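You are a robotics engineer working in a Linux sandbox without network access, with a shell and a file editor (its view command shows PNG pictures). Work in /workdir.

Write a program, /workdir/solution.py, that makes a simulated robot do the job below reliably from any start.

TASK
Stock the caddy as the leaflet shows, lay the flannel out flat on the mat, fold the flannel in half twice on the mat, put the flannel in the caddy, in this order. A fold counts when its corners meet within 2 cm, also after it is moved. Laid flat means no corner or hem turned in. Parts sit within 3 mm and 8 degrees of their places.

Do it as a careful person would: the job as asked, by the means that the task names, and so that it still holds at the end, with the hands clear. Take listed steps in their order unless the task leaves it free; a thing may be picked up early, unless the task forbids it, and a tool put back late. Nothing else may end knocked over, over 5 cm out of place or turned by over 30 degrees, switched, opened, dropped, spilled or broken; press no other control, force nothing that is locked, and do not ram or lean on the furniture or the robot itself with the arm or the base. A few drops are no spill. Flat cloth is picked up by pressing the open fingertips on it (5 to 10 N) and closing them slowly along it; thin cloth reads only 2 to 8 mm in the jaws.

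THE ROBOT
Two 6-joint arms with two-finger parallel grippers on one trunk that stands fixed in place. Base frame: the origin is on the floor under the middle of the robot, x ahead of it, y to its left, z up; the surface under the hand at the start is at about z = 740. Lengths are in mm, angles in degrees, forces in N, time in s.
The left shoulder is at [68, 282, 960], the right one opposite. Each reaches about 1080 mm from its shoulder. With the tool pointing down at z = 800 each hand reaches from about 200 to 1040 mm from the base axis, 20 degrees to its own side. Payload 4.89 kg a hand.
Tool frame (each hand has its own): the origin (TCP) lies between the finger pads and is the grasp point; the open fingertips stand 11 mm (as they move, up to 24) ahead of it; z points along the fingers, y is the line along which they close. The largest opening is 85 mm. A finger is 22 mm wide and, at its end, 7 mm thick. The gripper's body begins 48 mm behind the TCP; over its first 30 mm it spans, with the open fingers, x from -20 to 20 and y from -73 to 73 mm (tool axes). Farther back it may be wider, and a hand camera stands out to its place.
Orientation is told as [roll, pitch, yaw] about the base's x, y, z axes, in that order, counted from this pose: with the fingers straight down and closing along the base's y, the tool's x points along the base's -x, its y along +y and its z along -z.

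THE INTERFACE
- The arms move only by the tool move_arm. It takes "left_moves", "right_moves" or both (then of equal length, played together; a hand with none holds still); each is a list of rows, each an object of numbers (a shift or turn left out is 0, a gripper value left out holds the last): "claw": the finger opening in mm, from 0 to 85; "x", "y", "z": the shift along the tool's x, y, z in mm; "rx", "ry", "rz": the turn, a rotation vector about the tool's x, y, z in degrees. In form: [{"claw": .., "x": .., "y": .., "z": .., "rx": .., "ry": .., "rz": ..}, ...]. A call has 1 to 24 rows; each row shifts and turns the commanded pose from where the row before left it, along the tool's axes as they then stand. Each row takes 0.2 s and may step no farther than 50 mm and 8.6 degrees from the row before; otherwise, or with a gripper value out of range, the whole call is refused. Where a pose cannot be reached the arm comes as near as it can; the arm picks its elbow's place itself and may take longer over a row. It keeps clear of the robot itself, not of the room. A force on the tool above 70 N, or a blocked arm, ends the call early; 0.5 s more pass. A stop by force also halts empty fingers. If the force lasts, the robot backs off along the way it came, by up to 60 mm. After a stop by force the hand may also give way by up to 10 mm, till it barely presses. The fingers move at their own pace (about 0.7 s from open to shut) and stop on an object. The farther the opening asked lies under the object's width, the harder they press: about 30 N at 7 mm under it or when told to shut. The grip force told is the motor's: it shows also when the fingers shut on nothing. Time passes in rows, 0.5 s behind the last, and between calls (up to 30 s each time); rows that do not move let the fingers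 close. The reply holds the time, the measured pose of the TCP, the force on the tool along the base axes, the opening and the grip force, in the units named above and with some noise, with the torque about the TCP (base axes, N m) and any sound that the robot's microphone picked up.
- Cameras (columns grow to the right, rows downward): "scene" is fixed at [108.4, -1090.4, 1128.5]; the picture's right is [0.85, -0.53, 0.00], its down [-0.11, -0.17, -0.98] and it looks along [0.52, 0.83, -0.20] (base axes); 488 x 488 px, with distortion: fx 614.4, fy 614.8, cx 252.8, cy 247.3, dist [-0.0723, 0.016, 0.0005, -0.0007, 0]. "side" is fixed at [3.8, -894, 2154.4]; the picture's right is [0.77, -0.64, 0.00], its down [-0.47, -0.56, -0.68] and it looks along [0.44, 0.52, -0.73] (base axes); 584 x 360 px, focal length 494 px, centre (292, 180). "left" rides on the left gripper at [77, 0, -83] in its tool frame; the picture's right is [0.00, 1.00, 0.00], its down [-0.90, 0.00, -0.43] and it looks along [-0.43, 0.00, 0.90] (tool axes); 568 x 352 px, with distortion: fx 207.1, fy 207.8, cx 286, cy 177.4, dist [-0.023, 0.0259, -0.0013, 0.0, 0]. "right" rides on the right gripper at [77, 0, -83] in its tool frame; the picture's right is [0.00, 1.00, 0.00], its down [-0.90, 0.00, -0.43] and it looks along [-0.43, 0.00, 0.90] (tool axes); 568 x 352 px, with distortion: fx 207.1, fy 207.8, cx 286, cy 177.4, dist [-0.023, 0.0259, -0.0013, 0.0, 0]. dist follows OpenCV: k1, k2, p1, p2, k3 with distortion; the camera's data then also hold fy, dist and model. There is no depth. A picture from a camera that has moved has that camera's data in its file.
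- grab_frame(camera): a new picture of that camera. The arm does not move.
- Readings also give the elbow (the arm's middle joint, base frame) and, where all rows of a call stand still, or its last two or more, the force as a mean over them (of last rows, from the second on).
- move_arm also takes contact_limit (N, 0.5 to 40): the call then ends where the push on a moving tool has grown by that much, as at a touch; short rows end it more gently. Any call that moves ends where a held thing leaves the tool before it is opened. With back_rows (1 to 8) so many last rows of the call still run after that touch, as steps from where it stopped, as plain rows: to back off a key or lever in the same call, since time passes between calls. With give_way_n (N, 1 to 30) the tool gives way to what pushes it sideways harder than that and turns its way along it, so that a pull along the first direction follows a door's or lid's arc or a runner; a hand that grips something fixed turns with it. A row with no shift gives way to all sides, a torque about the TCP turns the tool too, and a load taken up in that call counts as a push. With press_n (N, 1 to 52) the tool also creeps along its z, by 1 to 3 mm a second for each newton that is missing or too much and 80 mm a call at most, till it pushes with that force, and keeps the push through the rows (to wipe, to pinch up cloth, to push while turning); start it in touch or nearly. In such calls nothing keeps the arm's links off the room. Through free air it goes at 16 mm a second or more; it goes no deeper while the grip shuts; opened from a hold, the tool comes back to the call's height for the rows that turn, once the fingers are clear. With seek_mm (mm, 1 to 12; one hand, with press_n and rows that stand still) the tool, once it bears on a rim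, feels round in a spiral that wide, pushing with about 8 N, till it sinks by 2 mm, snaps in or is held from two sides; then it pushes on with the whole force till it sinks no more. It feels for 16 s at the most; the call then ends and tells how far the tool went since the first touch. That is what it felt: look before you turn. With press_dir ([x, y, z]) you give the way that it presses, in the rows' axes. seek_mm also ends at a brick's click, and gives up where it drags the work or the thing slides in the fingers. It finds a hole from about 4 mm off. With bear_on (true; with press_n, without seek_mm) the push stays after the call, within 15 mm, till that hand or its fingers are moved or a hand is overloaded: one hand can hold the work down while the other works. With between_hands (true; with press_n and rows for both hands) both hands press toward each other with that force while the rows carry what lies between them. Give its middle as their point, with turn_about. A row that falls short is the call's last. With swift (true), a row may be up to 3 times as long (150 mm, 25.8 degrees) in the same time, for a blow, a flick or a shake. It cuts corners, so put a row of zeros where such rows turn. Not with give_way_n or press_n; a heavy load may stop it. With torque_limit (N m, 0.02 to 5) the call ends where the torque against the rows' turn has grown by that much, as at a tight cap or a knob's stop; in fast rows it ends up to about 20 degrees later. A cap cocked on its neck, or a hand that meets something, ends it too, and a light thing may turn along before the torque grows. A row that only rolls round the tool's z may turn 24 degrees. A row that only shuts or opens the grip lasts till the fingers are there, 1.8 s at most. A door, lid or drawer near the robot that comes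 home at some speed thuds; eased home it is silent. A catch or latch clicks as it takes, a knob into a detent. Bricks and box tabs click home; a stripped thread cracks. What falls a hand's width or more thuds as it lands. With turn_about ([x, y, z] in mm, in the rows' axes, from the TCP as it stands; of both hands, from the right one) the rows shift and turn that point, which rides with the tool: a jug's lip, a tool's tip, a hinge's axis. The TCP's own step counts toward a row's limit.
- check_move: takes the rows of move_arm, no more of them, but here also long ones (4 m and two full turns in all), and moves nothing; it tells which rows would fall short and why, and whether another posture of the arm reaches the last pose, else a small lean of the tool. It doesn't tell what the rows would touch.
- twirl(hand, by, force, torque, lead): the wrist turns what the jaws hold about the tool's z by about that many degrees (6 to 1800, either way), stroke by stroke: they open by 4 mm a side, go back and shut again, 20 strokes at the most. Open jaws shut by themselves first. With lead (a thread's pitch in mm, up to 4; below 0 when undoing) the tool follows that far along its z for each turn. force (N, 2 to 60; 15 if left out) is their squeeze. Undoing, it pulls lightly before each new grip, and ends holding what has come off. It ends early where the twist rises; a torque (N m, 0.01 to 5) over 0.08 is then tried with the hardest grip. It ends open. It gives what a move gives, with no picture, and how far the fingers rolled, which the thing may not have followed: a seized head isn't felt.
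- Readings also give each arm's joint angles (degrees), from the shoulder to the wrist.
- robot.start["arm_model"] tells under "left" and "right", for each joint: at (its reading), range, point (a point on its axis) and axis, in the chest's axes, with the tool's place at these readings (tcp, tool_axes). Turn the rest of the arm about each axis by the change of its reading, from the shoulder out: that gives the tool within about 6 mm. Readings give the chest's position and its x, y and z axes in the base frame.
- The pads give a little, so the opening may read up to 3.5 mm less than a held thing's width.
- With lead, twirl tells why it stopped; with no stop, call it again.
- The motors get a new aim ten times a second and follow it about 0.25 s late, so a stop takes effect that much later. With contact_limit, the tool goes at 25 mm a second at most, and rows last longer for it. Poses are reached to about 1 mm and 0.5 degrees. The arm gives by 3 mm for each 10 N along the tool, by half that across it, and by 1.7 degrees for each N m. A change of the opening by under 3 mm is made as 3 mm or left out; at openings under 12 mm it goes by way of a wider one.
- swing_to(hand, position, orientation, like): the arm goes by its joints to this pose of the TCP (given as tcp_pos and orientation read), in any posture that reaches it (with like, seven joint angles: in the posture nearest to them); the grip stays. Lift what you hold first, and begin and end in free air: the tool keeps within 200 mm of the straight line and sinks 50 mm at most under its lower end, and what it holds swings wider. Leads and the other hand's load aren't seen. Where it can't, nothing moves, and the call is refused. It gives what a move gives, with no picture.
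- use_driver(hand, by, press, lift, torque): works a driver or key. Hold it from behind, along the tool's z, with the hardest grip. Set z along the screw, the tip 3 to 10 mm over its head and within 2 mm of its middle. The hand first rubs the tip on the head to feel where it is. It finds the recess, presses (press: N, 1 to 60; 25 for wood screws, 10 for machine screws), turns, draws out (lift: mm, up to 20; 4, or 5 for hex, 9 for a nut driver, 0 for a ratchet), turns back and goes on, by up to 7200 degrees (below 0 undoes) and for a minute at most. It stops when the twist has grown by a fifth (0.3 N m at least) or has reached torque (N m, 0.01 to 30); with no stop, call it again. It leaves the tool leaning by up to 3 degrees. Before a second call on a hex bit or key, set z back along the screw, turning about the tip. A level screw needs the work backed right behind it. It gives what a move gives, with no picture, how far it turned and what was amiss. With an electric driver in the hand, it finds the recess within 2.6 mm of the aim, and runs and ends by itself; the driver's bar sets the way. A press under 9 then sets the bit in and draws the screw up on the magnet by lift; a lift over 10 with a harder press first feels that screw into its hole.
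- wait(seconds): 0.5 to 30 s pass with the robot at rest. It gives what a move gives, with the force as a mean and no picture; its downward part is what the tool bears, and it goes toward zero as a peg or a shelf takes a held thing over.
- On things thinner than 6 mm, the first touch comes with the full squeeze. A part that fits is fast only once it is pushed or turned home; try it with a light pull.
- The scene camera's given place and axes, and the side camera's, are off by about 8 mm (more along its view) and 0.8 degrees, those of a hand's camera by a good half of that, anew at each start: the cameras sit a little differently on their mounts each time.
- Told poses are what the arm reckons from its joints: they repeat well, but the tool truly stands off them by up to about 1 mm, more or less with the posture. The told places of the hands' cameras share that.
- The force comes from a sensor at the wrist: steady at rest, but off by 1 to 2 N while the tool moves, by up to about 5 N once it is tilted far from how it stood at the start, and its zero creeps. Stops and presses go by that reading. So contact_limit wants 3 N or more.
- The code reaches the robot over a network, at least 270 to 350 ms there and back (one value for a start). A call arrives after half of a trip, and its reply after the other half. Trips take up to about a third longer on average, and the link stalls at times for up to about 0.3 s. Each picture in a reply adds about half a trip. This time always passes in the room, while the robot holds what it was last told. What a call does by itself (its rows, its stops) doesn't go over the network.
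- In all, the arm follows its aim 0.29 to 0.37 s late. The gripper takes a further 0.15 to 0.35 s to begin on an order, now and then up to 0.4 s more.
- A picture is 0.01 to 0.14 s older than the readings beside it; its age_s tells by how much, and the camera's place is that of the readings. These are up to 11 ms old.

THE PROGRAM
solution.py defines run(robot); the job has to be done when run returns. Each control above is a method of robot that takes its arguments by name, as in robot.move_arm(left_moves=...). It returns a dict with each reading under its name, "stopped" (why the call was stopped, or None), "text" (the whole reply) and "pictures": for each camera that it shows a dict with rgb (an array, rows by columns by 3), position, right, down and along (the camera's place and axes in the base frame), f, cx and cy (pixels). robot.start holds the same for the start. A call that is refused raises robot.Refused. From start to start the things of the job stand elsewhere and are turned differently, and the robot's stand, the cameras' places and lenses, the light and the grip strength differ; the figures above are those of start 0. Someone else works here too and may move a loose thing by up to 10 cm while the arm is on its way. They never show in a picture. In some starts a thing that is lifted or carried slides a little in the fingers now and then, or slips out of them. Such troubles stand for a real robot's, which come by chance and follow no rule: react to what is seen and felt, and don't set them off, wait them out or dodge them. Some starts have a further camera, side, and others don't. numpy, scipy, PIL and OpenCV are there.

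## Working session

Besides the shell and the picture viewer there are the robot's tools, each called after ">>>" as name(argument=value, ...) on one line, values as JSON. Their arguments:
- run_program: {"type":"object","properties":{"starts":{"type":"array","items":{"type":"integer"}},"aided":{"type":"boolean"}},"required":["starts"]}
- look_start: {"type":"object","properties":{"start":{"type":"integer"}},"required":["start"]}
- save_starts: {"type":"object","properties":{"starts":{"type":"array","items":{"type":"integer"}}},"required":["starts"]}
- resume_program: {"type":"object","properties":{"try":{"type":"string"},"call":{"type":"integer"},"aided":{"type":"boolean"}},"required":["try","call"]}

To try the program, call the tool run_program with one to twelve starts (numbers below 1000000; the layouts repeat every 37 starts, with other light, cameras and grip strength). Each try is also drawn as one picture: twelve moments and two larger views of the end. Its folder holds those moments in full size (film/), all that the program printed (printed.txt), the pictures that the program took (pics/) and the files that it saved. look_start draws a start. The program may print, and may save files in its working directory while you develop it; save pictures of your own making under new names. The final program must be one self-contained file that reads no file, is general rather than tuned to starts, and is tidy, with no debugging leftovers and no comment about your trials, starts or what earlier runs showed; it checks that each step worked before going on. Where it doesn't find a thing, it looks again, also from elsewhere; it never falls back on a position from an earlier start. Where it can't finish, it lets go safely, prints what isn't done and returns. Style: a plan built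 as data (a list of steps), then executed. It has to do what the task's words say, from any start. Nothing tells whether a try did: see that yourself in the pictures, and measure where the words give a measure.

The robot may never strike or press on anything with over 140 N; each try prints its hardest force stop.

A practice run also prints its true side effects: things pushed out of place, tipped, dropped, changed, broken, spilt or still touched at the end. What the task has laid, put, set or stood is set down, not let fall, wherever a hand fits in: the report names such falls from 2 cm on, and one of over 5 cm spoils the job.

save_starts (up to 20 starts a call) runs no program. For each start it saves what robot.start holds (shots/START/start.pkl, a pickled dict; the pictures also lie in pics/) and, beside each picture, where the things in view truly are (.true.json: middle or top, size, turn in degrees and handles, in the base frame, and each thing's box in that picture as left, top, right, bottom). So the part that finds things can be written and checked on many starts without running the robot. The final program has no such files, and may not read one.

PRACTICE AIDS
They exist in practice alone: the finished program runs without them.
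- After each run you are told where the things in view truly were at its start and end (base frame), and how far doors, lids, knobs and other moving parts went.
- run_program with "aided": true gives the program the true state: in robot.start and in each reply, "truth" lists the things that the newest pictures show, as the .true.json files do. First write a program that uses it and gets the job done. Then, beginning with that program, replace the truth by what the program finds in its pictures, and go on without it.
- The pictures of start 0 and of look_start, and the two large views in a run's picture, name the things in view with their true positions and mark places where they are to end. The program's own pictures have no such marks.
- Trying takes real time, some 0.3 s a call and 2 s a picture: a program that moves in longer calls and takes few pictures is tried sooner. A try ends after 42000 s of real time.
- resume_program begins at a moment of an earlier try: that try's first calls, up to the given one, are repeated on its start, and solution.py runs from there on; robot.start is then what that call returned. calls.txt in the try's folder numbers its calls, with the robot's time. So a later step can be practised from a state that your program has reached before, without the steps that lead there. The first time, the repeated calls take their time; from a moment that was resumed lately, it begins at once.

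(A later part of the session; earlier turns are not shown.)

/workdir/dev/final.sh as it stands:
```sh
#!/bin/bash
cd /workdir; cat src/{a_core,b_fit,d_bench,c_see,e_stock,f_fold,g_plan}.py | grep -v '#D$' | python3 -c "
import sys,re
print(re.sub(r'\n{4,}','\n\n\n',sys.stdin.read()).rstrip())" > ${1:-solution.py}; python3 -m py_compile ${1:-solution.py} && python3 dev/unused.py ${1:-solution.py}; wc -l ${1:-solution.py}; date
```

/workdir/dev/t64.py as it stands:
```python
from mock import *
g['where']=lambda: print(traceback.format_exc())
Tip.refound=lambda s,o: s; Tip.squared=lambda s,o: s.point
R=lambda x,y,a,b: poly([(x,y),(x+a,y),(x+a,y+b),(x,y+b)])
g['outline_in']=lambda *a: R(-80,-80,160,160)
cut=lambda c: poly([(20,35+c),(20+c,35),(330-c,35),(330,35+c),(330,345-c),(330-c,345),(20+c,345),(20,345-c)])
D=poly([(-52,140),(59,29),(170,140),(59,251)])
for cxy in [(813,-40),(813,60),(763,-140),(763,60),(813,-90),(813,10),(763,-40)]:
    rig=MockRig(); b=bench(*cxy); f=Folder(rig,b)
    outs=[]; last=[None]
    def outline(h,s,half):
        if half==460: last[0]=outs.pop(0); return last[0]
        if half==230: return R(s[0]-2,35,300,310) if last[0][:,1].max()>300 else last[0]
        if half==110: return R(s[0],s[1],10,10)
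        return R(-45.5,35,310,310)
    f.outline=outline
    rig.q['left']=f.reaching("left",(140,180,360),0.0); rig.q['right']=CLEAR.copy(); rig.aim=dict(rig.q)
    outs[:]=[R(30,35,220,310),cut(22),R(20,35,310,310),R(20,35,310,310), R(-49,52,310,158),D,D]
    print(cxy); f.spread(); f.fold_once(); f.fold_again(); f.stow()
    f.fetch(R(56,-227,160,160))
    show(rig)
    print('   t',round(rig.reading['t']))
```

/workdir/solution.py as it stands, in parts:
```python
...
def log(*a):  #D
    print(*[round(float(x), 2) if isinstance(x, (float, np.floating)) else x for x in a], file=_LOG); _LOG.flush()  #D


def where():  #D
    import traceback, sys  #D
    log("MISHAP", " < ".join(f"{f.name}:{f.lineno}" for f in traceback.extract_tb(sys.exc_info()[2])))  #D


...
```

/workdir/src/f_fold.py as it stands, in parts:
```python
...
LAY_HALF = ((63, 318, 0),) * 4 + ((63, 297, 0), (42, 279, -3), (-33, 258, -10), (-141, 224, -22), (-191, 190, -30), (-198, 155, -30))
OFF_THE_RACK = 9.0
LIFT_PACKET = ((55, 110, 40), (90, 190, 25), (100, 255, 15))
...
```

```bash
cd /workdir/dev; python t64.py 2>&1 | grep -v " s  flannel" | cut -c1-200 | head -60; python t64.py -v 2>&1 | grep "stow" | cut -c1-160 | head -24; cd ..; dev/final.sh; grep -n "#" solution.py
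```

```text
(813, -40)
   release_hem<stow gap 321 spare 248 roll 65 reg 0.96 lean 34 rows 9 caddy 0 low 11 bend 179 body 464
   t 325
(813, 60)
   stroke<iron<iron_corners<spread gap 450 spare 1 roll 68 reg 1.00 lean 1 rows 64 caddy 34 low 5 bend 137 body 464
   release_hem<stow gap 419 spare 260 roll 56 reg 0.93 lean 34 rows 9 caddy 0 low 11 bend 180 body 460
   t 330
(763, -140)
   stroke<iron<iron_corners<spread gap 336 spare 2 roll 66 reg 1.00 lean 4 rows 64 caddy 35 low 5 bend 142 body 452
   release_hem<stow gap 229 spare 232 roll 74 reg 0.98 lean 34 rows 9 caddy 0 low 11 bend 180 body 464
   t 324
(763, 60)
   scoop<take_by_faces<fold_again gap 75 spare 16 roll 62 reg 0.69 lean 57 rows 28 caddy 37 low 1 bend 228 body 207
   release_hem<stow gap 423 spare 211 roll 57 reg 0.93 lean 34 rows 9 caddy 0 low 11 bend 185 body 411
   t 329
(813, -90)
   release_hem<stow gap 272 spare 222 roll 69 reg 0.97 lean 34 rows 9 caddy 0 low 11 bend 177 body 464
   t 324
(813, 10)
   stroke<iron<iron_corners<spread gap 445 spare 2 roll 64 reg 1.00 lean 3 rows 64 caddy 34 low 5 bend 138 body 464
   release_hem<stow gap 370 spare 271 roll 61 reg 0.94 lean 34 rows 9 caddy 0 low 11 bend 180 body 464
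   t 327
(763, -40)
   release_hem<stow gap 326 spare 259 roll 66 reg 0.96 lean 34 rows 9 caddy 0 low 11 bend 184 body 459
   t 324
   overview<take_packet<stow gap 333 spare 83 roll 3 reg 1.00 lean 0 rows 2 caddy 154 low 183 bend 115 body 503
   park<take_packet<stow gap 333 spare 83 roll 13 reg 1.00 lean 0 rows 9 caddy 158 low 187 bend 115 body 459
   scoop<take_packet<stow gap 446 spare 106 roll 94 reg 1.00 lean 49 rows 28 caddy 111 low 2 bend 233 body 306
   take_packet<stow gap 449 spare 135 roll 93 reg 1.00 lean 47 rows 11 caddy 107 low 52 bend 217 body 330
   rest_on_mat<stow gap 450 spare 103 roll 93 reg 1.00 lean 49 rows 57 caddy 82 low 6 bend 224 body 358
   stow gap 206 spare 6 roll 91 reg 0.96 lean 34 rows 39 caddy 15 low 17 bend 177 body 464
   release_hem<stow gap 321 spare 248 roll 65 reg 0.96 lean 34 rows 9 caddy 0 low 11 bend 179 body 464
   check_tray<stow gap 309 spare 43 roll 70 reg 0.98 lean 24 rows 20 caddy 74 low 103 bend 149 body 463
   stroke<iron<stow gap 333 spare 43 roll 70 reg 1.00 lean 0 rows 12 caddy 21 low 16 bend 119 body 467
   iron<stow gap 323 spare 127 roll 70 reg 1.00 lean 0 rows 6 caddy 21 low 16 bend 119 body 467
   overview<take_packet<stow gap 417 spare 93 roll 8 reg 1.00 lean 0 rows 2 caddy 154 low 183 bend 115 body 503
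   park<take_packet<stow gap 417 spare 93 roll 13 reg 1.00 lean 0 rows 9 caddy 158 low 187 bend 115 body 459
   scoop<take_packet<stow gap 452 spare 81 roll 83 reg 0.99 lean 49 rows 28 caddy 111 low 2 bend 238 body 270
   take_packet<stow gap 452 spare 103 roll 84 reg 0.99 lean 47 rows 11 caddy 107 low 52 bend 221 body 298
   rest_on_mat<stow gap 452 spare 117 roll 84 reg 0.99 lean 49 rows 57 caddy 82 low 6 bend 227 body 329
   stow gap 290 spare 22 roll 83 reg 0.93 lean 34 rows 39 caddy 15 low 17 bend 178 body 464
   release_hem<stow gap 419 spare 260 roll 56 reg 0.93 lean 34 rows 9 caddy 0 low 11 bend 180 body 460
   check_tray<stow gap 214 spare 14 roll 76 reg 0.97 lean 24 rows 21 caddy 74 low 103 bend 151 body 463
   stroke<iron<stow gap 237 spare 14 roll 76 reg 1.00 lean 3 rows 12 caddy 21 low 15 bend 110 body 467
   iron<stow gap 228 spare 66 roll 76 reg 1.00 lean 0 rows 6 caddy 21 low 15 bend 110 body 467
   overview<take_packet<stow gap 225 spare 103 roll 8 reg 1.00 lean 0 rows 2 caddy 154 low 183 bend 115 body 503
   park<take_packet<stow gap 225 spare 103 roll 13 reg 1.00 lean 0 rows 9 caddy 158 low 187 bend 115 body 459
   scoop<take_packet<stow gap 373 spare 125 roll 105 reg 0.96 lean 49 rows 28 caddy 111 low 2 bend 228 body 318
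   take_packet<stow gap 389 spare 143 roll 104 reg 0.96 lean 47 rows 11 caddy 107 low 52 bend 214 body 339
1873 solution.py
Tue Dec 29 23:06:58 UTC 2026
31:# ---------------------------------------------------------------- geometry
115:# ---------------------------------------------------------------- the arms
167:# ---------------------------------------------------------------- pictures
229:# ---------------------------------------------------------------- the robot
311:# ---------------------------------------------------------------- fitting shapes to pictures
312:# A shape is an array with a row for each point on its edges: the point, the edge's direction, the normals of the two
313:# faces that meet there, and whether the edge shows also when both of them face the camera.
462:# ---------------------------------------------------------------- the things
555:# ---------------------------------------------------------------- seeing the things
759:# ---------------------------------------------------------------- seeing the flannel
879:# ---------------------------------------------------------------- planning grasps
1001:# ---------------------------------------------------------------- stocking
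1236:# ---------------------------------------------------------------- handling the flannel
1551:# ---------------------------------------------------------------- spreading the flannel
1709:# ---------------------------------------------------------------- folding the flannel
1819:# ---------------------------------------------------------------- the job
```

```bash
cd /workdir; cat src/b_fit.py src/d_bench.py
```

```text
# ---------------------------------------------------------------- fitting shapes to pictures
# A shape is an array with a row for each point on its edges: the point, the edge's direction, the normals of the two
# faces that meet there, and whether the edge shows also when both of them face the camera.

def edge(start, end, spacing, first, second, crease=False):
    along = np.subtract(end, start)
    count = int(round(norm(along) / spacing))
    points = start + np.outer((np.arange(count) + 0.5) / max(count, 1), along)
    return np.column_stack([points, np.tile([*unit(along), *first, *second, crease], (count, 1))])


def prism(corners, bottom, top, spacing, crease=False):
    """The upright prism over a polygon that runs anticlockwise."""
    ends = np.roll(corners, -1, axis=0)
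    normals = [at_height(-across(unit(b - a)), 0) for a, b in zip(corners, ends)]
    edges = []
    for k, (a, b) in enumerate(zip(corners, ends)):
        edges += [edge(at_height(a, top), at_height(b, top), spacing, UP, normals[k], crease),
                  edge(at_height(a, bottom), at_height(b, bottom), spacing, -UP, normals[k]),
                  edge(at_height(a, bottom), at_height(a, top), 1.5 * spacing, normals[k - 1], normals[k])]
    return np.vstack(edges)


def rectangle(middle, size, chamfer):
    x, y = np.array(size) / 2
    return middle + np.array([(x, chamfer - y), (x, y - chamfer), (x - chamfer, y), (chamfer - x, y),
                              (-x, y - chamfer), (-x, chamfer - y), (chamfer - x, -y), (x - chamfer, -y)])


def circle(diameter):
    return 0.503 * diameter * heading(np.arange(0, 360, 15)).T


def marking(corners, z):
    """The border of a patch, or of a hole, in a level surface."""
    shape = prism(corners, z - 1, z, 4.0, crease=True)
    shape[:, 9:12] *= -1
    return shape[shape[:, 8] == 1]


def placed(points, place):
    """Plane points given in a thing's own frame, in the base frame."""
    return place[:2] + np.asarray(points, float) @ np.array([heading(place[2]), heading(place[2] + 90)])


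class Block(NamedTuple):
    """The room that a thing takes up: an upright box, grown sideways by the rounding."""
    place: np.ndarray
    size: tuple
    top: float
    rounding: float = 0.0
    bottom: float = 0.0

    def local(self, points):
        return (points[..., :2] - self.place[:2]) @ np.array([heading(self.place[2]), heading(self.place[2] + 90)]).T

    def gap(self, points):
        """How far the points lie outside its footprint (negative inside)."""
        beyond = np.abs(self.local(points)) - np.array(self.size) / 2
        return norm(np.maximum(beyond, 0)) + np.minimum(beyond.max(axis=-1), 0) - self.rounding

    def hides(self, eye, points):
        half = np.array(self.size) / 2 + self.rounding
        start = np.concatenate([self.local(points), points[..., 2:]], axis=-1)
        ray = at_height(self.local(eye), eye[2]) - start + 1e-6
        low, high = (np.array([*-half, self.bottom]) - start) / ray, (np.array([*half, self.top - 0.5]) - start) / ray
        return np.maximum(np.minimum(low, high).max(axis=-1), 0) < np.maximum(low, high).min(axis=-1)


def in_sight(view, points, blocks):
    shown = view.shows(points)
    for block in blocks:
        shown &= ~block.hides(view.position, points)
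    return shown


def visible_edges(view, shape, own, blocks):
    """The part of a shape, which stands in the frame own, that shows as edges in this view."""
    toward = carried(np.linalg.inv(own), view.position) - shape[:, :3]
    first, second = ((toward * shape[:, k:k + 3]).sum(axis=1) > 0 for k in (6, 9))
    shape = shape[(first != second) | (first & (shape[:, 12] > 0))]
    return shape[in_sight(view, carried(own, shape[:, :3]), blocks)]


def find_edges(view, shape, own, search):
    """For each edge point: the nearby edge in the picture, the direction across it, and how clear it is (0 to 1)."""
    pixels = view.project(carried(own, shape[:, :3]))
    along, outward = (view.project(carried(own, shape[:, :3] + shape[:, k:k + 3])) - pixels for k in (3, 9))
    crossing = across(along.T).T / np.maximum(norm(along), 1e-9)[:, None]
    crossing *= np.sign((crossing * outward).sum(axis=1, keepdims=True))
    steps = np.arange(-search - 1, search + 1.1, 0.5)
    strength = view.edge_strength((pixels[:, None] + steps[:, None] * crossing[:, None]).astype(np.float32))
    best = np.clip(np.argmax(strength * np.exp(-0.5 * (steps / search) ** 2), axis=1), 1, len(steps) - 2)
    before, peak, after = (strength[np.arange(len(best)), best + k] for k in (-1, 0, 1))
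    offset = steps[best] + 0.5 * np.clip(0.5 * (after - before) / np.maximum(2 * peak - before - after, 1e-6), -1, 1)
    return pixels + offset[:, None] * crossing, crossing, np.clip(peak - 0.6, 0, 1) * (np.abs(offset) < search)


def fit(sights, start, spread, searches, blocks=()):
    """Tune the values until the shapes lie on the pictures' edges; sights(values) lists (view, shape, frame).

    Returns the values and the share of the visible points that met an edge."""
    values, spread = np.array(start, float), np.array(spread, float)

    def misses(trial):
        pixels = np.vstack([view.project(carried(own, shape[:, :3])) for (view, _, own), shape in zip(sights(trial), shown)])
        return np.clip(((pixels - goals) * crossings).sum(axis=1), -25, 25)

    for search in searches:
        shown = [visible_edges(*sight, blocks) for sight in sights(values)]
        marks = [find_edges(view, shape, own, search) for (view, _, own), shape in zip(sights(values), shown) if len(shape)]
        if sum(map(len, shown)) < 10:
            return values, 0.0
        goals, crossings, weights = map(np.concatenate, zip(*marks))
        values = optimize.least_squares(lambda trial: np.concatenate([weights * misses(trial), (trial - start) / spread]),
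                                        values, loss="cauchy", f_scale=search / 4, x_scale=spread, max_nfev=12).x
    return values, np.mean(weights * (np.abs(misses(values)) < 1.0))


class Silhouette(View):
    """A view that tells for each pixel how surely (0 to 1) it lies outside a thing."""

    def __init__(self, view, outside):
        self.__dict__.update(vars(view))
        self.outside = np.clip(outside, 0, 1).astype(np.float32)

    def edge_strength(self, lines):
        return np.maximum(40 * slopes(self.outside, lines), 0)


class FingerView(View):
    """The mean of a hand's pictures, in which only its fingers stay sharp; places are in the tool's frame."""

    def __init__(self, views):
        self.__dict__.update(vars(views[0]))
        self.rgb = 80 * np.log(np.mean([view.rgb for view in views], axis=0) + 20)
        eyes = np.array([np.linalg.inv(view.tool) @ view.told for view in views])
        self.told = frame(eyes[:, :3, 3].mean(axis=0), Rotation.from_matrix(eyes[:, :3, :3]).mean().as_matrix())

    def shows(self, points):
        return np.ones(len(points), bool)

    def pads(self):
        """The outline of both finger pads against the background."""
        inner, tip, half = self.opening / 2 - 0.9, tip_ahead(self.opening) - 0.3, 9.4
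        lines = (((-half, inner, tip - 27), (-half, inner, tip - 4), 2.0), ((-7.5, inner, tip), (7.5, inner, tip), 1.25),
                 ((half, inner + 1, tip), (half, inner + 2, tip), 0.17))
        return np.vstack([edge(np.multiply(a, mirror), np.multiply(b, mirror), spacing, UP, -UP)
                          for a, b, spacing in lines for mirror in ((1, 1, 1), (1, -1, 1))])


# ---------------------------------------------------------------- the things

TABLE = 740.0
MAT_SIZE, MAT_TOP = (376.0, 396.0), TABLE + 2
CADDY_SIZE, WALL_TOP, RACK_TOP, PIN_TOP = (300.0, 236.0), TABLE + 31, TABLE + 27.7, TABLE + 48
TRAY_MIDDLE, TRAY_FLOOR, SOCKET_FLOOR = (-32.0, 0.0), TABLE + 6, TABLE + 8
SLOTS = [(118.0, 94.0), (118.0, 58.0), (118.0, 22.0)]
PINS = [(118.0, -14.0), (118.0, -48.0)]
RECESS = (118.0, -90.0)
WOOD = (0.32, -0.43)
TABS = [(u + end, v) for u, v in SLOTS for end in (-22.5, 22.5)]


def caddy_shape(spacing):
    tray = prism(rectangle((-32, 0), (236, 236), 0.2), TABLE, WALL_TOP, spacing)
    rack = prism(rectangle((118, 0), (64, 236), 0.2), TABLE, RACK_TOP, spacing)
    return np.vstack([tray[tray[:, 0] < 80], rack[rack[:, 0] > 92]])


MAT_SHAPE = prism(rectangle((0, 0), MAT_SIZE, 6), TABLE, MAT_TOP, 20)
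CADDY_SHAPE = caddy_shape(14)
RACK_SHAPE = np.vstack([caddy_shape(6), marking(circle(38.4) + RECESS, RACK_TOP)]
                       + [marking(rectangle(tab, (7, 22), 0.2), RACK_TOP) for tab in TABS])
STANCES = (np.eye(3), turn_matrix("y", 90), turn_matrix("z", 90) @ turn_matrix("x", 90))
LABEL_HALF, LID, BEVEL = 73.0, 10.0, 0.25


class Kind(NamedTuple):
    """A sort of part. Its frame lies in its middle, with z upward when it stands; its tone is relative to the table's."""
    name: str
    size: tuple
    tone: tuple
    seat_level: float

    @property
    def round(self):
        return self.size[0] == self.size[1]

    @property
    def core(self):
        """The stretch of its axis that has the tone."""
        return (self.size[2] / 2 - LID if self is POT else -self.size[2] / 2), self.size[2] / 2

    def extent(self, stance):
        return np.abs(STANCES[stance] @ self.size)

    def frame(self, place, level, stance=0):
        return level_frame(place, level + self.extent(stance)[2] / 2) @ frame(np.zeros(3), STANCES[stance])

    def block_round(self, own):
        """The upright box round a part that has this frame."""
        yaw = bearing(own[:, np.argmin(np.abs(own[2, :3]))])
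        size = np.abs(turn_matrix("z", -yaw) @ own[:3, :3]) @ self.size
        return Block(at_height(own[:, 3], yaw), size[:2], own[2, 3] + size[2] / 2, 1.0, own[2, 3] - size[2] / 2)

    @lru_cache
    def shape(self):
        outline = circle(self.size[0]) if self.round else rectangle((0, 0), self.size[:2], 1.5)
        shape = prism(outline, *self.core, 4.5, crease=True)
        if self is POT:
            seam = shape[:, 8] == -1
            shape[seam, 6:9], shape[seam, 12] = shape[seam, 9:12], True
            body = prism(0.98 * outline, -self.size[2] / 2, self.core[0], 4.5)
            shape = np.vstack([shape, body[body[:, 8] != 1]])
        shape[:, :3] -= BEVEL * np.abs(shape[:, 8:9]) * (shape[:, 6:9] + shape[:, 9:12])
        return shape


STICKS = (Kind("red stick", (30.0, 20.0, 62.0), (0.87, -0.24, -0.47), SOCKET_FLOOR),
          Kind("green stick", (30.0, 20.0, 62.0), (-0.21, -0.55, 0.15), SOCKET_FLOOR),
          Kind("white stick", (30.0, 20.0, 62.0), (0.18, -0.16, 0.65), SOCKET_FLOOR))
DRUM = Kind("felt drum", (26.0, 26.0, 28.0), (0.21, -0.29, 0.54), RACK_TOP)
POT = Kind("polish pot", (36.0, 36.0, 48.0), (0.18, -0.16, -0.55), SOCKET_FLOOR)


class Part:
    """A part: its kind, its seat in the caddy's frame, and where and how it was last seen at rest."""

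    def __init__(self, kind, seat):
        self.kind, self.seat, self.seated = kind, seat, False
        self.place, self.level, self.stance = None, TABLE, 0

    @property
    def frame(self):
        return self.kind.frame(self.place, self.level, self.stance)

    @property
    def block(self):
        size = self.kind.extent(self.stance)
        rounding = size[0] / 2 if self.kind.round and self.stance == 0 else 0.0
        return Block(self.place, size[:2] - 2 * rounding, self.level + size[2], rounding)


# ---------------------------------------------------------------- seeing the things

def likeness(tones, wanted, shade=0.0):
    """How like the wanted tone the tones are (0 to 1); they may be darker by the shade."""
    misses = tones - wanted
    misses[..., 2] -= np.clip(misses[..., 2], -shade, 0)
    return np.exp(-0.5 * ((misses / (np.array([0.06, 0.06, 0.25]) + 0.12 * np.abs(wanted))) ** 2).sum(axis=-1))


def grid(middle, half, cell, z):
    x, y = np.meshgrid(*[c + np.arange(-h, h + 1e-6, cell) for c, h in zip(middle[:2], half)], indexing="ij")
    return np.dstack([x, y, np.full_like(x, z)])


def layers(views, images, points, blocks=()):
    """What each view's image shows at a two-dimensional array of points; NaN where it does not see them."""
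    return np.array([np.where(in_sight(view, points, blocks), view.sample(image, points), np.nan) for view, image in zip(views, images)])


def mean_seen(values, axis=None):
    return np.nansum(values, axis=axis) / (np.isfinite(values).sum(axis=axis) + 0.3)


def contrast(image, inner, outer):
    return cv2.filter2D(image, -1, inner / inner.sum() - outer / outer.sum(), borderType=cv2.BORDER_REPLICATE)


def bare_table(views):
    """For each view, the silhouette of all that hides the blue table top."""
    points, silhouettes = grid((800, 50), (200, 550), 8.0, TABLE), []
    for own in ([view for view in views if view.hand == hand] for hand in HANDS):
        blues = [view.tones[..., 1] - view.tones[..., 0] for view in own]
        level = np.percentile(np.concatenate([view.sample(blue, points)[view.shows(points)] for view, blue in zip(own, blues)]), 92)
        silhouettes += [Silhouette(view, (blue - level + 0.3) / 0.18) for view, blue in zip(own, blues)]
    return silhouettes


def footprint(views, size):
    """The rough place of a rectangle of this size that hides the table top; None if there is none."""
    points, plain = grid((850, 100), (380, 700), 4.0, TABLE), bare_table(views)
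    bare = np.sort(np.nan_to_num(layers(plain, [view.outside for view in plain], points)), axis=0)[-2]
    best = (0.4, None)
    for yaw in np.arange(-30.0, 31.0, 2.0):
        gap = Block(np.array([0, 0, yaw]), size, 0).gap(grid((0, 0), (280, 280), 4.0, 0))
        score = contrast(bare, np.abs(gap - 6) < 7, np.abs(gap + 14) < 13)
        if score.max() > best[0]:
            best = (score.max(), at_height(points.reshape(-1, 3)[score.argmax()], yaw))
    log("footprint", *best)  #D
    return best[1]


def calibrate(views, fingers, mat, caddy):
    """How both cameras sit on their mounts, and the exact places of mat and caddy; None if the pictures do not fit."""
    plain = bare_table(views)
    pads = [(view, view.pads(), np.eye(4)) for view in fingers]

    def sights(values, pictures):
        for view in pictures + fingers:
            view.mount(values[:12].reshape(2, 6)[HANDS.index(view.hand)])
        things = (MAT_SHAPE, level_frame(values[12:15])), (CADDY_SHAPE, level_frame(values[15:]))
        return [(view, *thing) for view in pictures for thing in things]

    spread = [4, 4, 6, 0.5, 0.5, 0.5] * 2 + [10, 10, 3] * 2
    values, _ = fit(lambda trial: sights(trial, plain), np.r_[np.zeros(12), mat, caddy], spread, (20, 12, 6))
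    values, _ = fit(lambda trial: sights(trial, views), values, spread, (4, 3))
    values, quality = fit(lambda trial: sights(trial, views) + pads, values, spread, (6, 4, 2.5, 2))
    log("calibration", quality, np.round(values, 2).tolist())  #D
    return (dict(zip(HANDS, values[:12].reshape(2, 6))), values[12:15], values[15:]) if quality > 0.75 else None


class Bench:
    """What is known of the things on the table."""

    def __init__(self):
        self.mat = self.caddy = None
        self.table_tones = {}
        self.parts = []

    def colours(self, view):
        return view.tones - self.table_tones[view.hand]

    def in_caddy(self, spot):
        return at_height(placed(spot, self.caddy), self.caddy[2])

    def level(self, points):
        """The height of the surface under the points."""
        gaps = [Block(place, size, 0).gap(points) for place, size in ((self.caddy, CADDY_SIZE), (self.mat, MAT_SIZE))]
        return np.select([gaps[0] < 0, gaps[1] < 0], [TRAY_FLOOR, MAT_TOP], TABLE)

    def caddy_blocks(self):
        walls = [((u, 0), (9, 236)) for u in (-145.5, 81.5)] + [((-32, v), (236, 9)) for v in (-113.5, 113.5)]
        return [Block(self.in_caddy((118, 0)), (64, 236), RACK_TOP)] + [Block(self.in_caddy(spot), size, WALL_TOP) for spot, size in walls]

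    def part_blocks(self, without):
        return [part.block for part in self.parts if part is not without and part.place is not None]

    def blocks(self, without):
        """What stands in the way of this part."""
        pins = [Block(self.in_caddy(pin), (0, 0), PIN_TOP, 3) for pin in PINS if pin != without.seat]
        return self.caddy_blocks() + pins + self.part_blocks(without)

    def learn_table(self, views):
        points = grid(self.caddy, (160, 500), 6.0, TABLE)
        for hand in HANDS:
            seen = np.vstack([view.sample(view.tones, points)[view.shows(points)] for view in views if view.hand == hand])
            blue = seen[:, 1] - seen[:, 0]
            self.table_tones[hand] = np.median(seen[blue > np.percentile(blue, 95) - 0.2], axis=0)

    def read_rack(self, views):
        """List the parts in the leaflet's order, each stick with the slot that is marked in its colour."""
        points = np.insert(placed(TABS, self.caddy), 2, RACK_TOP, axis=1).reshape(3, 2, 3)
        marks = np.column_stack([np.nanmedian(layers(views, [self.colours(view)[..., k] for view in views], points), axis=(0, 2)) for k in (0, 1)])
        slots, kinds = optimize.linear_sum_assignment(norm(marks[:, None] - np.array([kind.tone[:2] for kind in STICKS])))
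        self.parts = [Part(STICKS[kind], SLOTS[slot]) for slot, kind in zip(slots, kinds)] + [Part(DRUM, pin) for pin in PINS] + [Part(POT, RECESS)]

    def refit_caddy(self, views, blocks, guess=None, near=None):
        """Fit the caddy where it was last seen, or at the guess; with near, only by its edges round that spot of it."""
        place = self.caddy if guess is None else guess
        shape = RACK_SHAPE if near is None else RACK_SHAPE[norm(RACK_SHAPE[:, :2] - near) < 105]
        woods = [Silhouette(view, (norm(self.colours(view)[..., :2] - WOOD) - 0.1) / 0.16) for view in views]
        for pictures, spread, searches in ((woods, (6, 6, 2), (14, 8, 4)), (views, (2, 2, 0.5), (2.5, 2))):
            p0, q0 = place, locals().get("quality")  #D
            place, quality = fit(lambda trial: [(view, shape, level_frame(trial)) for view in pictures], place, spread, searches, blocks)
        log("caddy", q0, quality, np.round(place, 2).tolist(), (p0 - self.caddy)[:2], (place - p0)[:2])  #D
        if quality > 0.5:
            self.caddy = place
            for part in self.parts:
                if part.seated:
                    part.place = self.in_caddy(part.seat)
        return quality > 0.5

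    def match(self, part, views, place, stance, search=5):
        """Fit the part near the place: how well outline and colour agree (0 to 1), the place and the level."""
        kind, blocks = part.kind, self.blocks(part)
        level = part.level if part.seated else float(self.level(place))
        spread = (6, 6, 1e-3 if kind.round and stance == 0 else 30)
        place, quality = fit(lambda trial: [(view, kind.shape(), kind.frame(trial, level, stance)) for view in views],
                             place, spread, (search, 3, 2), blocks)
        inside = [(x, y, kind.core[1] - z) for x in (-7, 7) for y in (-6, 6) for z in (2, 0.3 * np.ptp(kind.core))]
        points = carried(kind.frame(place, level, stance), [inside])
        colour = mean_seen(layers(views, [likeness(self.colours(view), kind.tone, 0.6) for view in views], points, blocks))
        log("   match", kind.name, stance, quality, colour, np.round(place, 1).tolist())  #D
        return quality * (colour > 0.3), place, level

    def refit(self, part, views):
        """Bring the part's place up to date; False if it is not seen there."""
        quality, place, _ = self.match(part, views, part.place, part.stance)
        if quality > 0.55:
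            part.place = place
        return quality > 0.55

    def read_label(self, pot, views):
        """Turn the standing pot's frame so that its label faces along -x."""
        angles = np.arange(0.0, 360.0, 2.0)
        rim = np.insert(heading(angles).T, 2, 0, axis=1)
        points = pot.frame[:3, 3] + rim * pot.kind.size[0] / 2 + np.array([-3.0, 3.0, 9.0])[:, None, None] * UP
        white = layers(views, [likeness(self.colours(view), STICKS[2].tone, 0.7) for view in views], points, self.blocks(pot))
        toward = np.array([view.position for view in views])[:, None, None] - points
        weights = np.clip((toward * rim).sum(axis=-1) / norm(toward) - 0.15, 0, 1) / norm(toward) ** 2
        votes = np.nansum(weights * (np.minimum(white, 0.6) - 0.3), axis=(0, 1))
        scores = (np.abs(wrap(angles[:, None] - angles)) < LABEL_HALF) @ votes
        pot.place[2] = wrap(bearing(heading(angles) @ np.exp((scores - scores.max()) / np.abs(votes).max())) + 180)
        log("   label", pot.place[2])  #D

    def candidates(self, part, views, points, stance):
        """The places among the points where the part's colour fills the room that it would take up, best first."""
        kind, size, solid = part.kind, part.kind.extent(stance), [Block(self.caddy, CADDY_SIZE, RACK_TOP)]
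        if stance == 0:
            heights = size[2] / 2 + np.linspace(max(kind.core[0] + 2, 10 - size[2] / 2), kind.core[1] - 2, 2 + 2 * (size[2] > 50))
        else:
            heights, size = size[2] * np.array([0.4, 0.8]), np.array([np.ptp(kind.core), size[1]])
        level, images = self.level(points), [likeness(self.colours(view), kind.tone, 0.6) for view in views]
        filled = np.mean([mean_seen(layers(views, images, points + (level + z)[..., None] * UP, self.caddy_blocks()[:1]), 0) for z in heights], axis=0)
        bare = layers(views, [likeness(self.colours(view), np.zeros(3), 0.8) for view in views], points + TABLE * UP, solid)
        free = np.maximum(np.nan_to_num(bare).max(axis=0), 0.6 * (level > TABLE))
        taken = np.any([block.gap(points) < 6 for block in self.caddy_blocks() + self.part_blocks(part)], axis=0)
        found, round_about = [], kind.round and stance == 0
        for yaw in np.arange(0.0, 1.0 if round_about else 180.0, 22.5):
            shape = Block(np.array([0, 0, yaw]), *(((0, 0), 0, size[0] / 2) if round_about else (size[:2], 0)))
            gap = shape.gap(grid((0, 0), (51, 51), 3.0, 0))
            ring = np.abs(gap - 11) < 5
            score = contrast(filled, gap < 0, ring) * np.clip(cv2.filter2D(free, -1, ring / ring.sum()) / 0.3 - 0.8, 0, 1) * ~taken
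            peaks = (score == ndimage.maximum_filter(score, 11)) & (score > 0.12)
            found += [(value, at_height(point, yaw)) for value, point in zip(score[peaks], points[peaks])]
        best = []
        for value, place in sorted(found, key=lambda item: -item[0]):
            if all(norm((place - other)[:2]) > 20 for other in best) and len(best) < 3:
                best.append(place)
                log("   candidate", kind.name, stance, value, place)  #D
        return best

    def search(self, part, views, middle, half):
        """Look for the part, standing or lying, in this stretch of the table; False if it is not there."""
        kind, points, best = part.kind, grid(middle, half, 3.0, 0.0), (0.55,)
        for stance in range(2 if kind.round else 3):
            for spot in self.candidates(part, views, points, stance):
                middle = at_height(spot, TABLE + 25)
                nearest = sorted(views, key=lambda view: norm(view.position - middle) + 1e3 * (not view.shows(middle)))[:4]
                turns = (0, 180) if stance and kind is POT else (0,) if kind.round or stance else (0, 45, 90, 135)
                for yaw in spot[2] + np.array(turns):
                    guess = at_height(spot[:2] - np.mean(kind.core) * heading(yaw) * (stance > 0), yaw)
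                    best = max(best, (*self.match(part, nearest, guess, stance), stance), key=lambda result: result[0])
                if best[0] > 0.8:
                    break
            if best[0] > 0.8:
                break
        if len(best) > 1:
            _, part.place, part.level, part.stance = best
        return len(best) > 1
```

```bash
cd /workdir; sed -i 's/^OFF_THE_RACK = 9.0/OFF_THE_RACK = 4.0/' src/f_fold.py; cd dev; python t64.py 2>&1 | grep "stow" | cut -c1-160 | head -4; cd ..; dev/final.sh; python - <<'EOF'
import ast,re
s=open('/workdir/solution.py').read()
print([w for w in ('log(','where(','pickle','time.','_PICS','truth','open(') if w in s])
t=ast.parse(s)
# names used but never defined
import builtins
defined=set(dir(builtins))
for n in ast.walk(t):
    if isinstance(n,(ast.FunctionDef,ast.ClassDef)): defined.add(n.name)
    if isinstance(n,ast.Name) and isinstance(n.ctx,ast.Store): defined.add(n.id)
    if isinstance(n,ast.arg): defined.add(n.arg)
    if isinstance(n,ast.alias): defined.add((n.asname or n.name).split('.')[0])
    if isinstance(n,ast.ExceptHandler) and n.name: defined.add(n.name)
print({n.id for n in ast.walk(t) if isinstance(n,ast.Name)}-defined)
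print([n.attr for n in ast.walk(t) if isinstance(n,ast.Attribute) and n.attr in('index','elbow')])
EOF
tail -n 56 solution.py; grep -n "#D" src/*.py | grep -v "log(" | cut -c1-150; python -m pyflakes solution.py 2>&1 | head
```

```text
   release_hem<stow gap 321 spare 243 roll 65 reg 0.96 lean 34 rows 9 caddy 4 low 11 bend 178 body 464
   release_hem<stow gap 419 spare 265 roll 56 reg 0.93 lean 34 rows 9 caddy 4 low 11 bend 179 body 464
   release_hem<stow gap 228 spare 228 roll 74 reg 0.98 lean 34 rows 9 caddy 4 low 11 bend 179 body 464
   release_hem<stow gap 422 spare 216 roll 57 reg 0.93 lean 34 rows 9 caddy 4 low 11 bend 185 body 416
1873 solution.py
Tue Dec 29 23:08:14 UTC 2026
['log(', 'where(']
set()
['index', 'index', 'index']

# ---------------------------------------------------------------- the job

ROUNDS = 4


class Step(NamedTuple):
    """What a step is for, the action that does and checks it, and the step to go back to if it goes wrong."""
    text: str
    action: Callable
    back_to: str = ""


def plan_for(stocker, folder):
    spread = "lay the flannel out flat"
    return [Step("find the mat, the caddy and the parts", stocker.survey),
            *[Step(f"seat {name}", partial(stocker.try_to_stock, index)) for index, name in enumerate(SEAT_NAMES)],
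            Step("seat the parts that had to wait", stocker.stock_the_rest),
            Step(spread, folder.spread),
            Step("fold the flannel in half", folder.fold_once, spread),
            Step("fold the flannel in half again", folder.fold_again, spread),
            Step("see where the caddy stands", stocker.revisit),
            Step("put the flannel in the caddy", folder.stow, spread),
            Step("take the hands clear", partial(let_go_safely, stocker.rig))]


def let_go_safely(rig):
    """Set down whatever a hand still holds, open the hands and take them out of the way."""
    for hand in HANDS:
        if rig.reading[hand + "_grasp_force"] > 5 and rig.opening(hand) > 0.45:
            rig.move({hand: [shifted(rig.aim[hand], (TABLE + 20 - rig.aim[hand][2]) * UP)]}, contact_limit=5.0)
            rig.grip({hand: [min(rig.opening(hand) + 12, 85)]})
    rig.move({hand: [at_least(rig.aim[hand], 930), PARKED[hand]] for hand in HANDS})


def run(robot):
    rig, bench = Rig(robot), Bench()
    folder = Folder(rig, bench)
    plan = plan_for(Stocker(rig, bench), folder)
    texts, index, rounds = [step.text for step in plan], 0, 1
    try:
        while index < len(plan):
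            try:
                rig.report(texts[index])
                plan[index].action()
                index += 1
            except Mishap as mishap:
                rig.report(f"going back: {mishap}")
                rounds += 1
                if rounds > ROUNDS or not plan[index].back_to:
                    folder.put_down()
                    raise Failed("it went wrong at every try") from None
                index = texts.index(plan[index].back_to)
    except (Failed, robot.Refused) as error:
        print(f"Stopped: {error}. Not done: {'; '.join(texts[index:-1])}.")
        let_go_safely(rig)
src/a_core.py:11:import pickle, time  #D
src/a_core.py:22:_LOG = open("log.txt", "w")  #D
src/a_core.py:23:_PICS = []  #D
src/a_core.py:24:np.set_printoptions(precision=1, suppress=True, linewidth=200)  #D
src/a_core.py:26:    print(*[round(float(x), 2) if isinstance(x, (float, np.floating)) else x for x in a], file=_LOG); _LOG.flush()  #D
src/a_core.py:29:def where():  #D
src/a_core.py:30:    import traceback, sys  #D
src/a_core.py:153:        cosine = (UPPER_ARM ** 2 + span ** 2 - FOREARM ** 2) / (2 * UPPER_ARM * span)  #D
src/a_core.py:154:        lift = np.arctan2(rise, out) + np.arccos(np.clip(cosine, -1, 1))  #D
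src/a_core.py:155:        self.elbow = base + UPPER_ARM * (np.cos(lift) * ahead + np.sin(lift) * UP)  #D
src/a_core.py:276:        t0 = time.time()  #D
src/a_core.py:319:        view.index = len(_PICS); _PICS.append(dict(reply["pictures"][camera], rgb=cv2.imencode(".jpg", np.ascontiguousarray(reply["p
src/a_core.py:320:        fl = [t for t in reply.get("truth") or [] if t["name"] == "flannel"]  #D
src/d_bench.py:217:            p0, q0 = place, locals().get("quality")  #D
src/e_stock.py:239:        rig.look(hand)  #D
src/e_stock.py:302:        rig.look(hand)  #D
src/e_stock.py:350:                where()  #D
src/f_fold.py:282:        for hand in hands: self.rig.look(hand)  #D
src/f_fold.py:306:        for hand in self.grips: self.rig.look(hand)  #D
src/f_fold.py:493:                where()  #D
src/f_fold.py:577:                self.rig.look("scene")  #D
src/f_fold.py:585:        self.rig.look("left")  #D
src/f_fold.py:589:            self.rig.look("left")  #D
src/g_plan.py:50:                where()  #D
src/g_plan.py:52:                rig.look("scene")  #D
src/g_plan.py:62:    finally:  #D
src/g_plan.py:63:        pickle.dump(_PICS, open("pics.pkl", "wb"))  #D
python3.13: No module named pyflakes
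```

```bash
cd /workdir; cp solution.py dev/sol_059.txt
```

```text
(no output)
```

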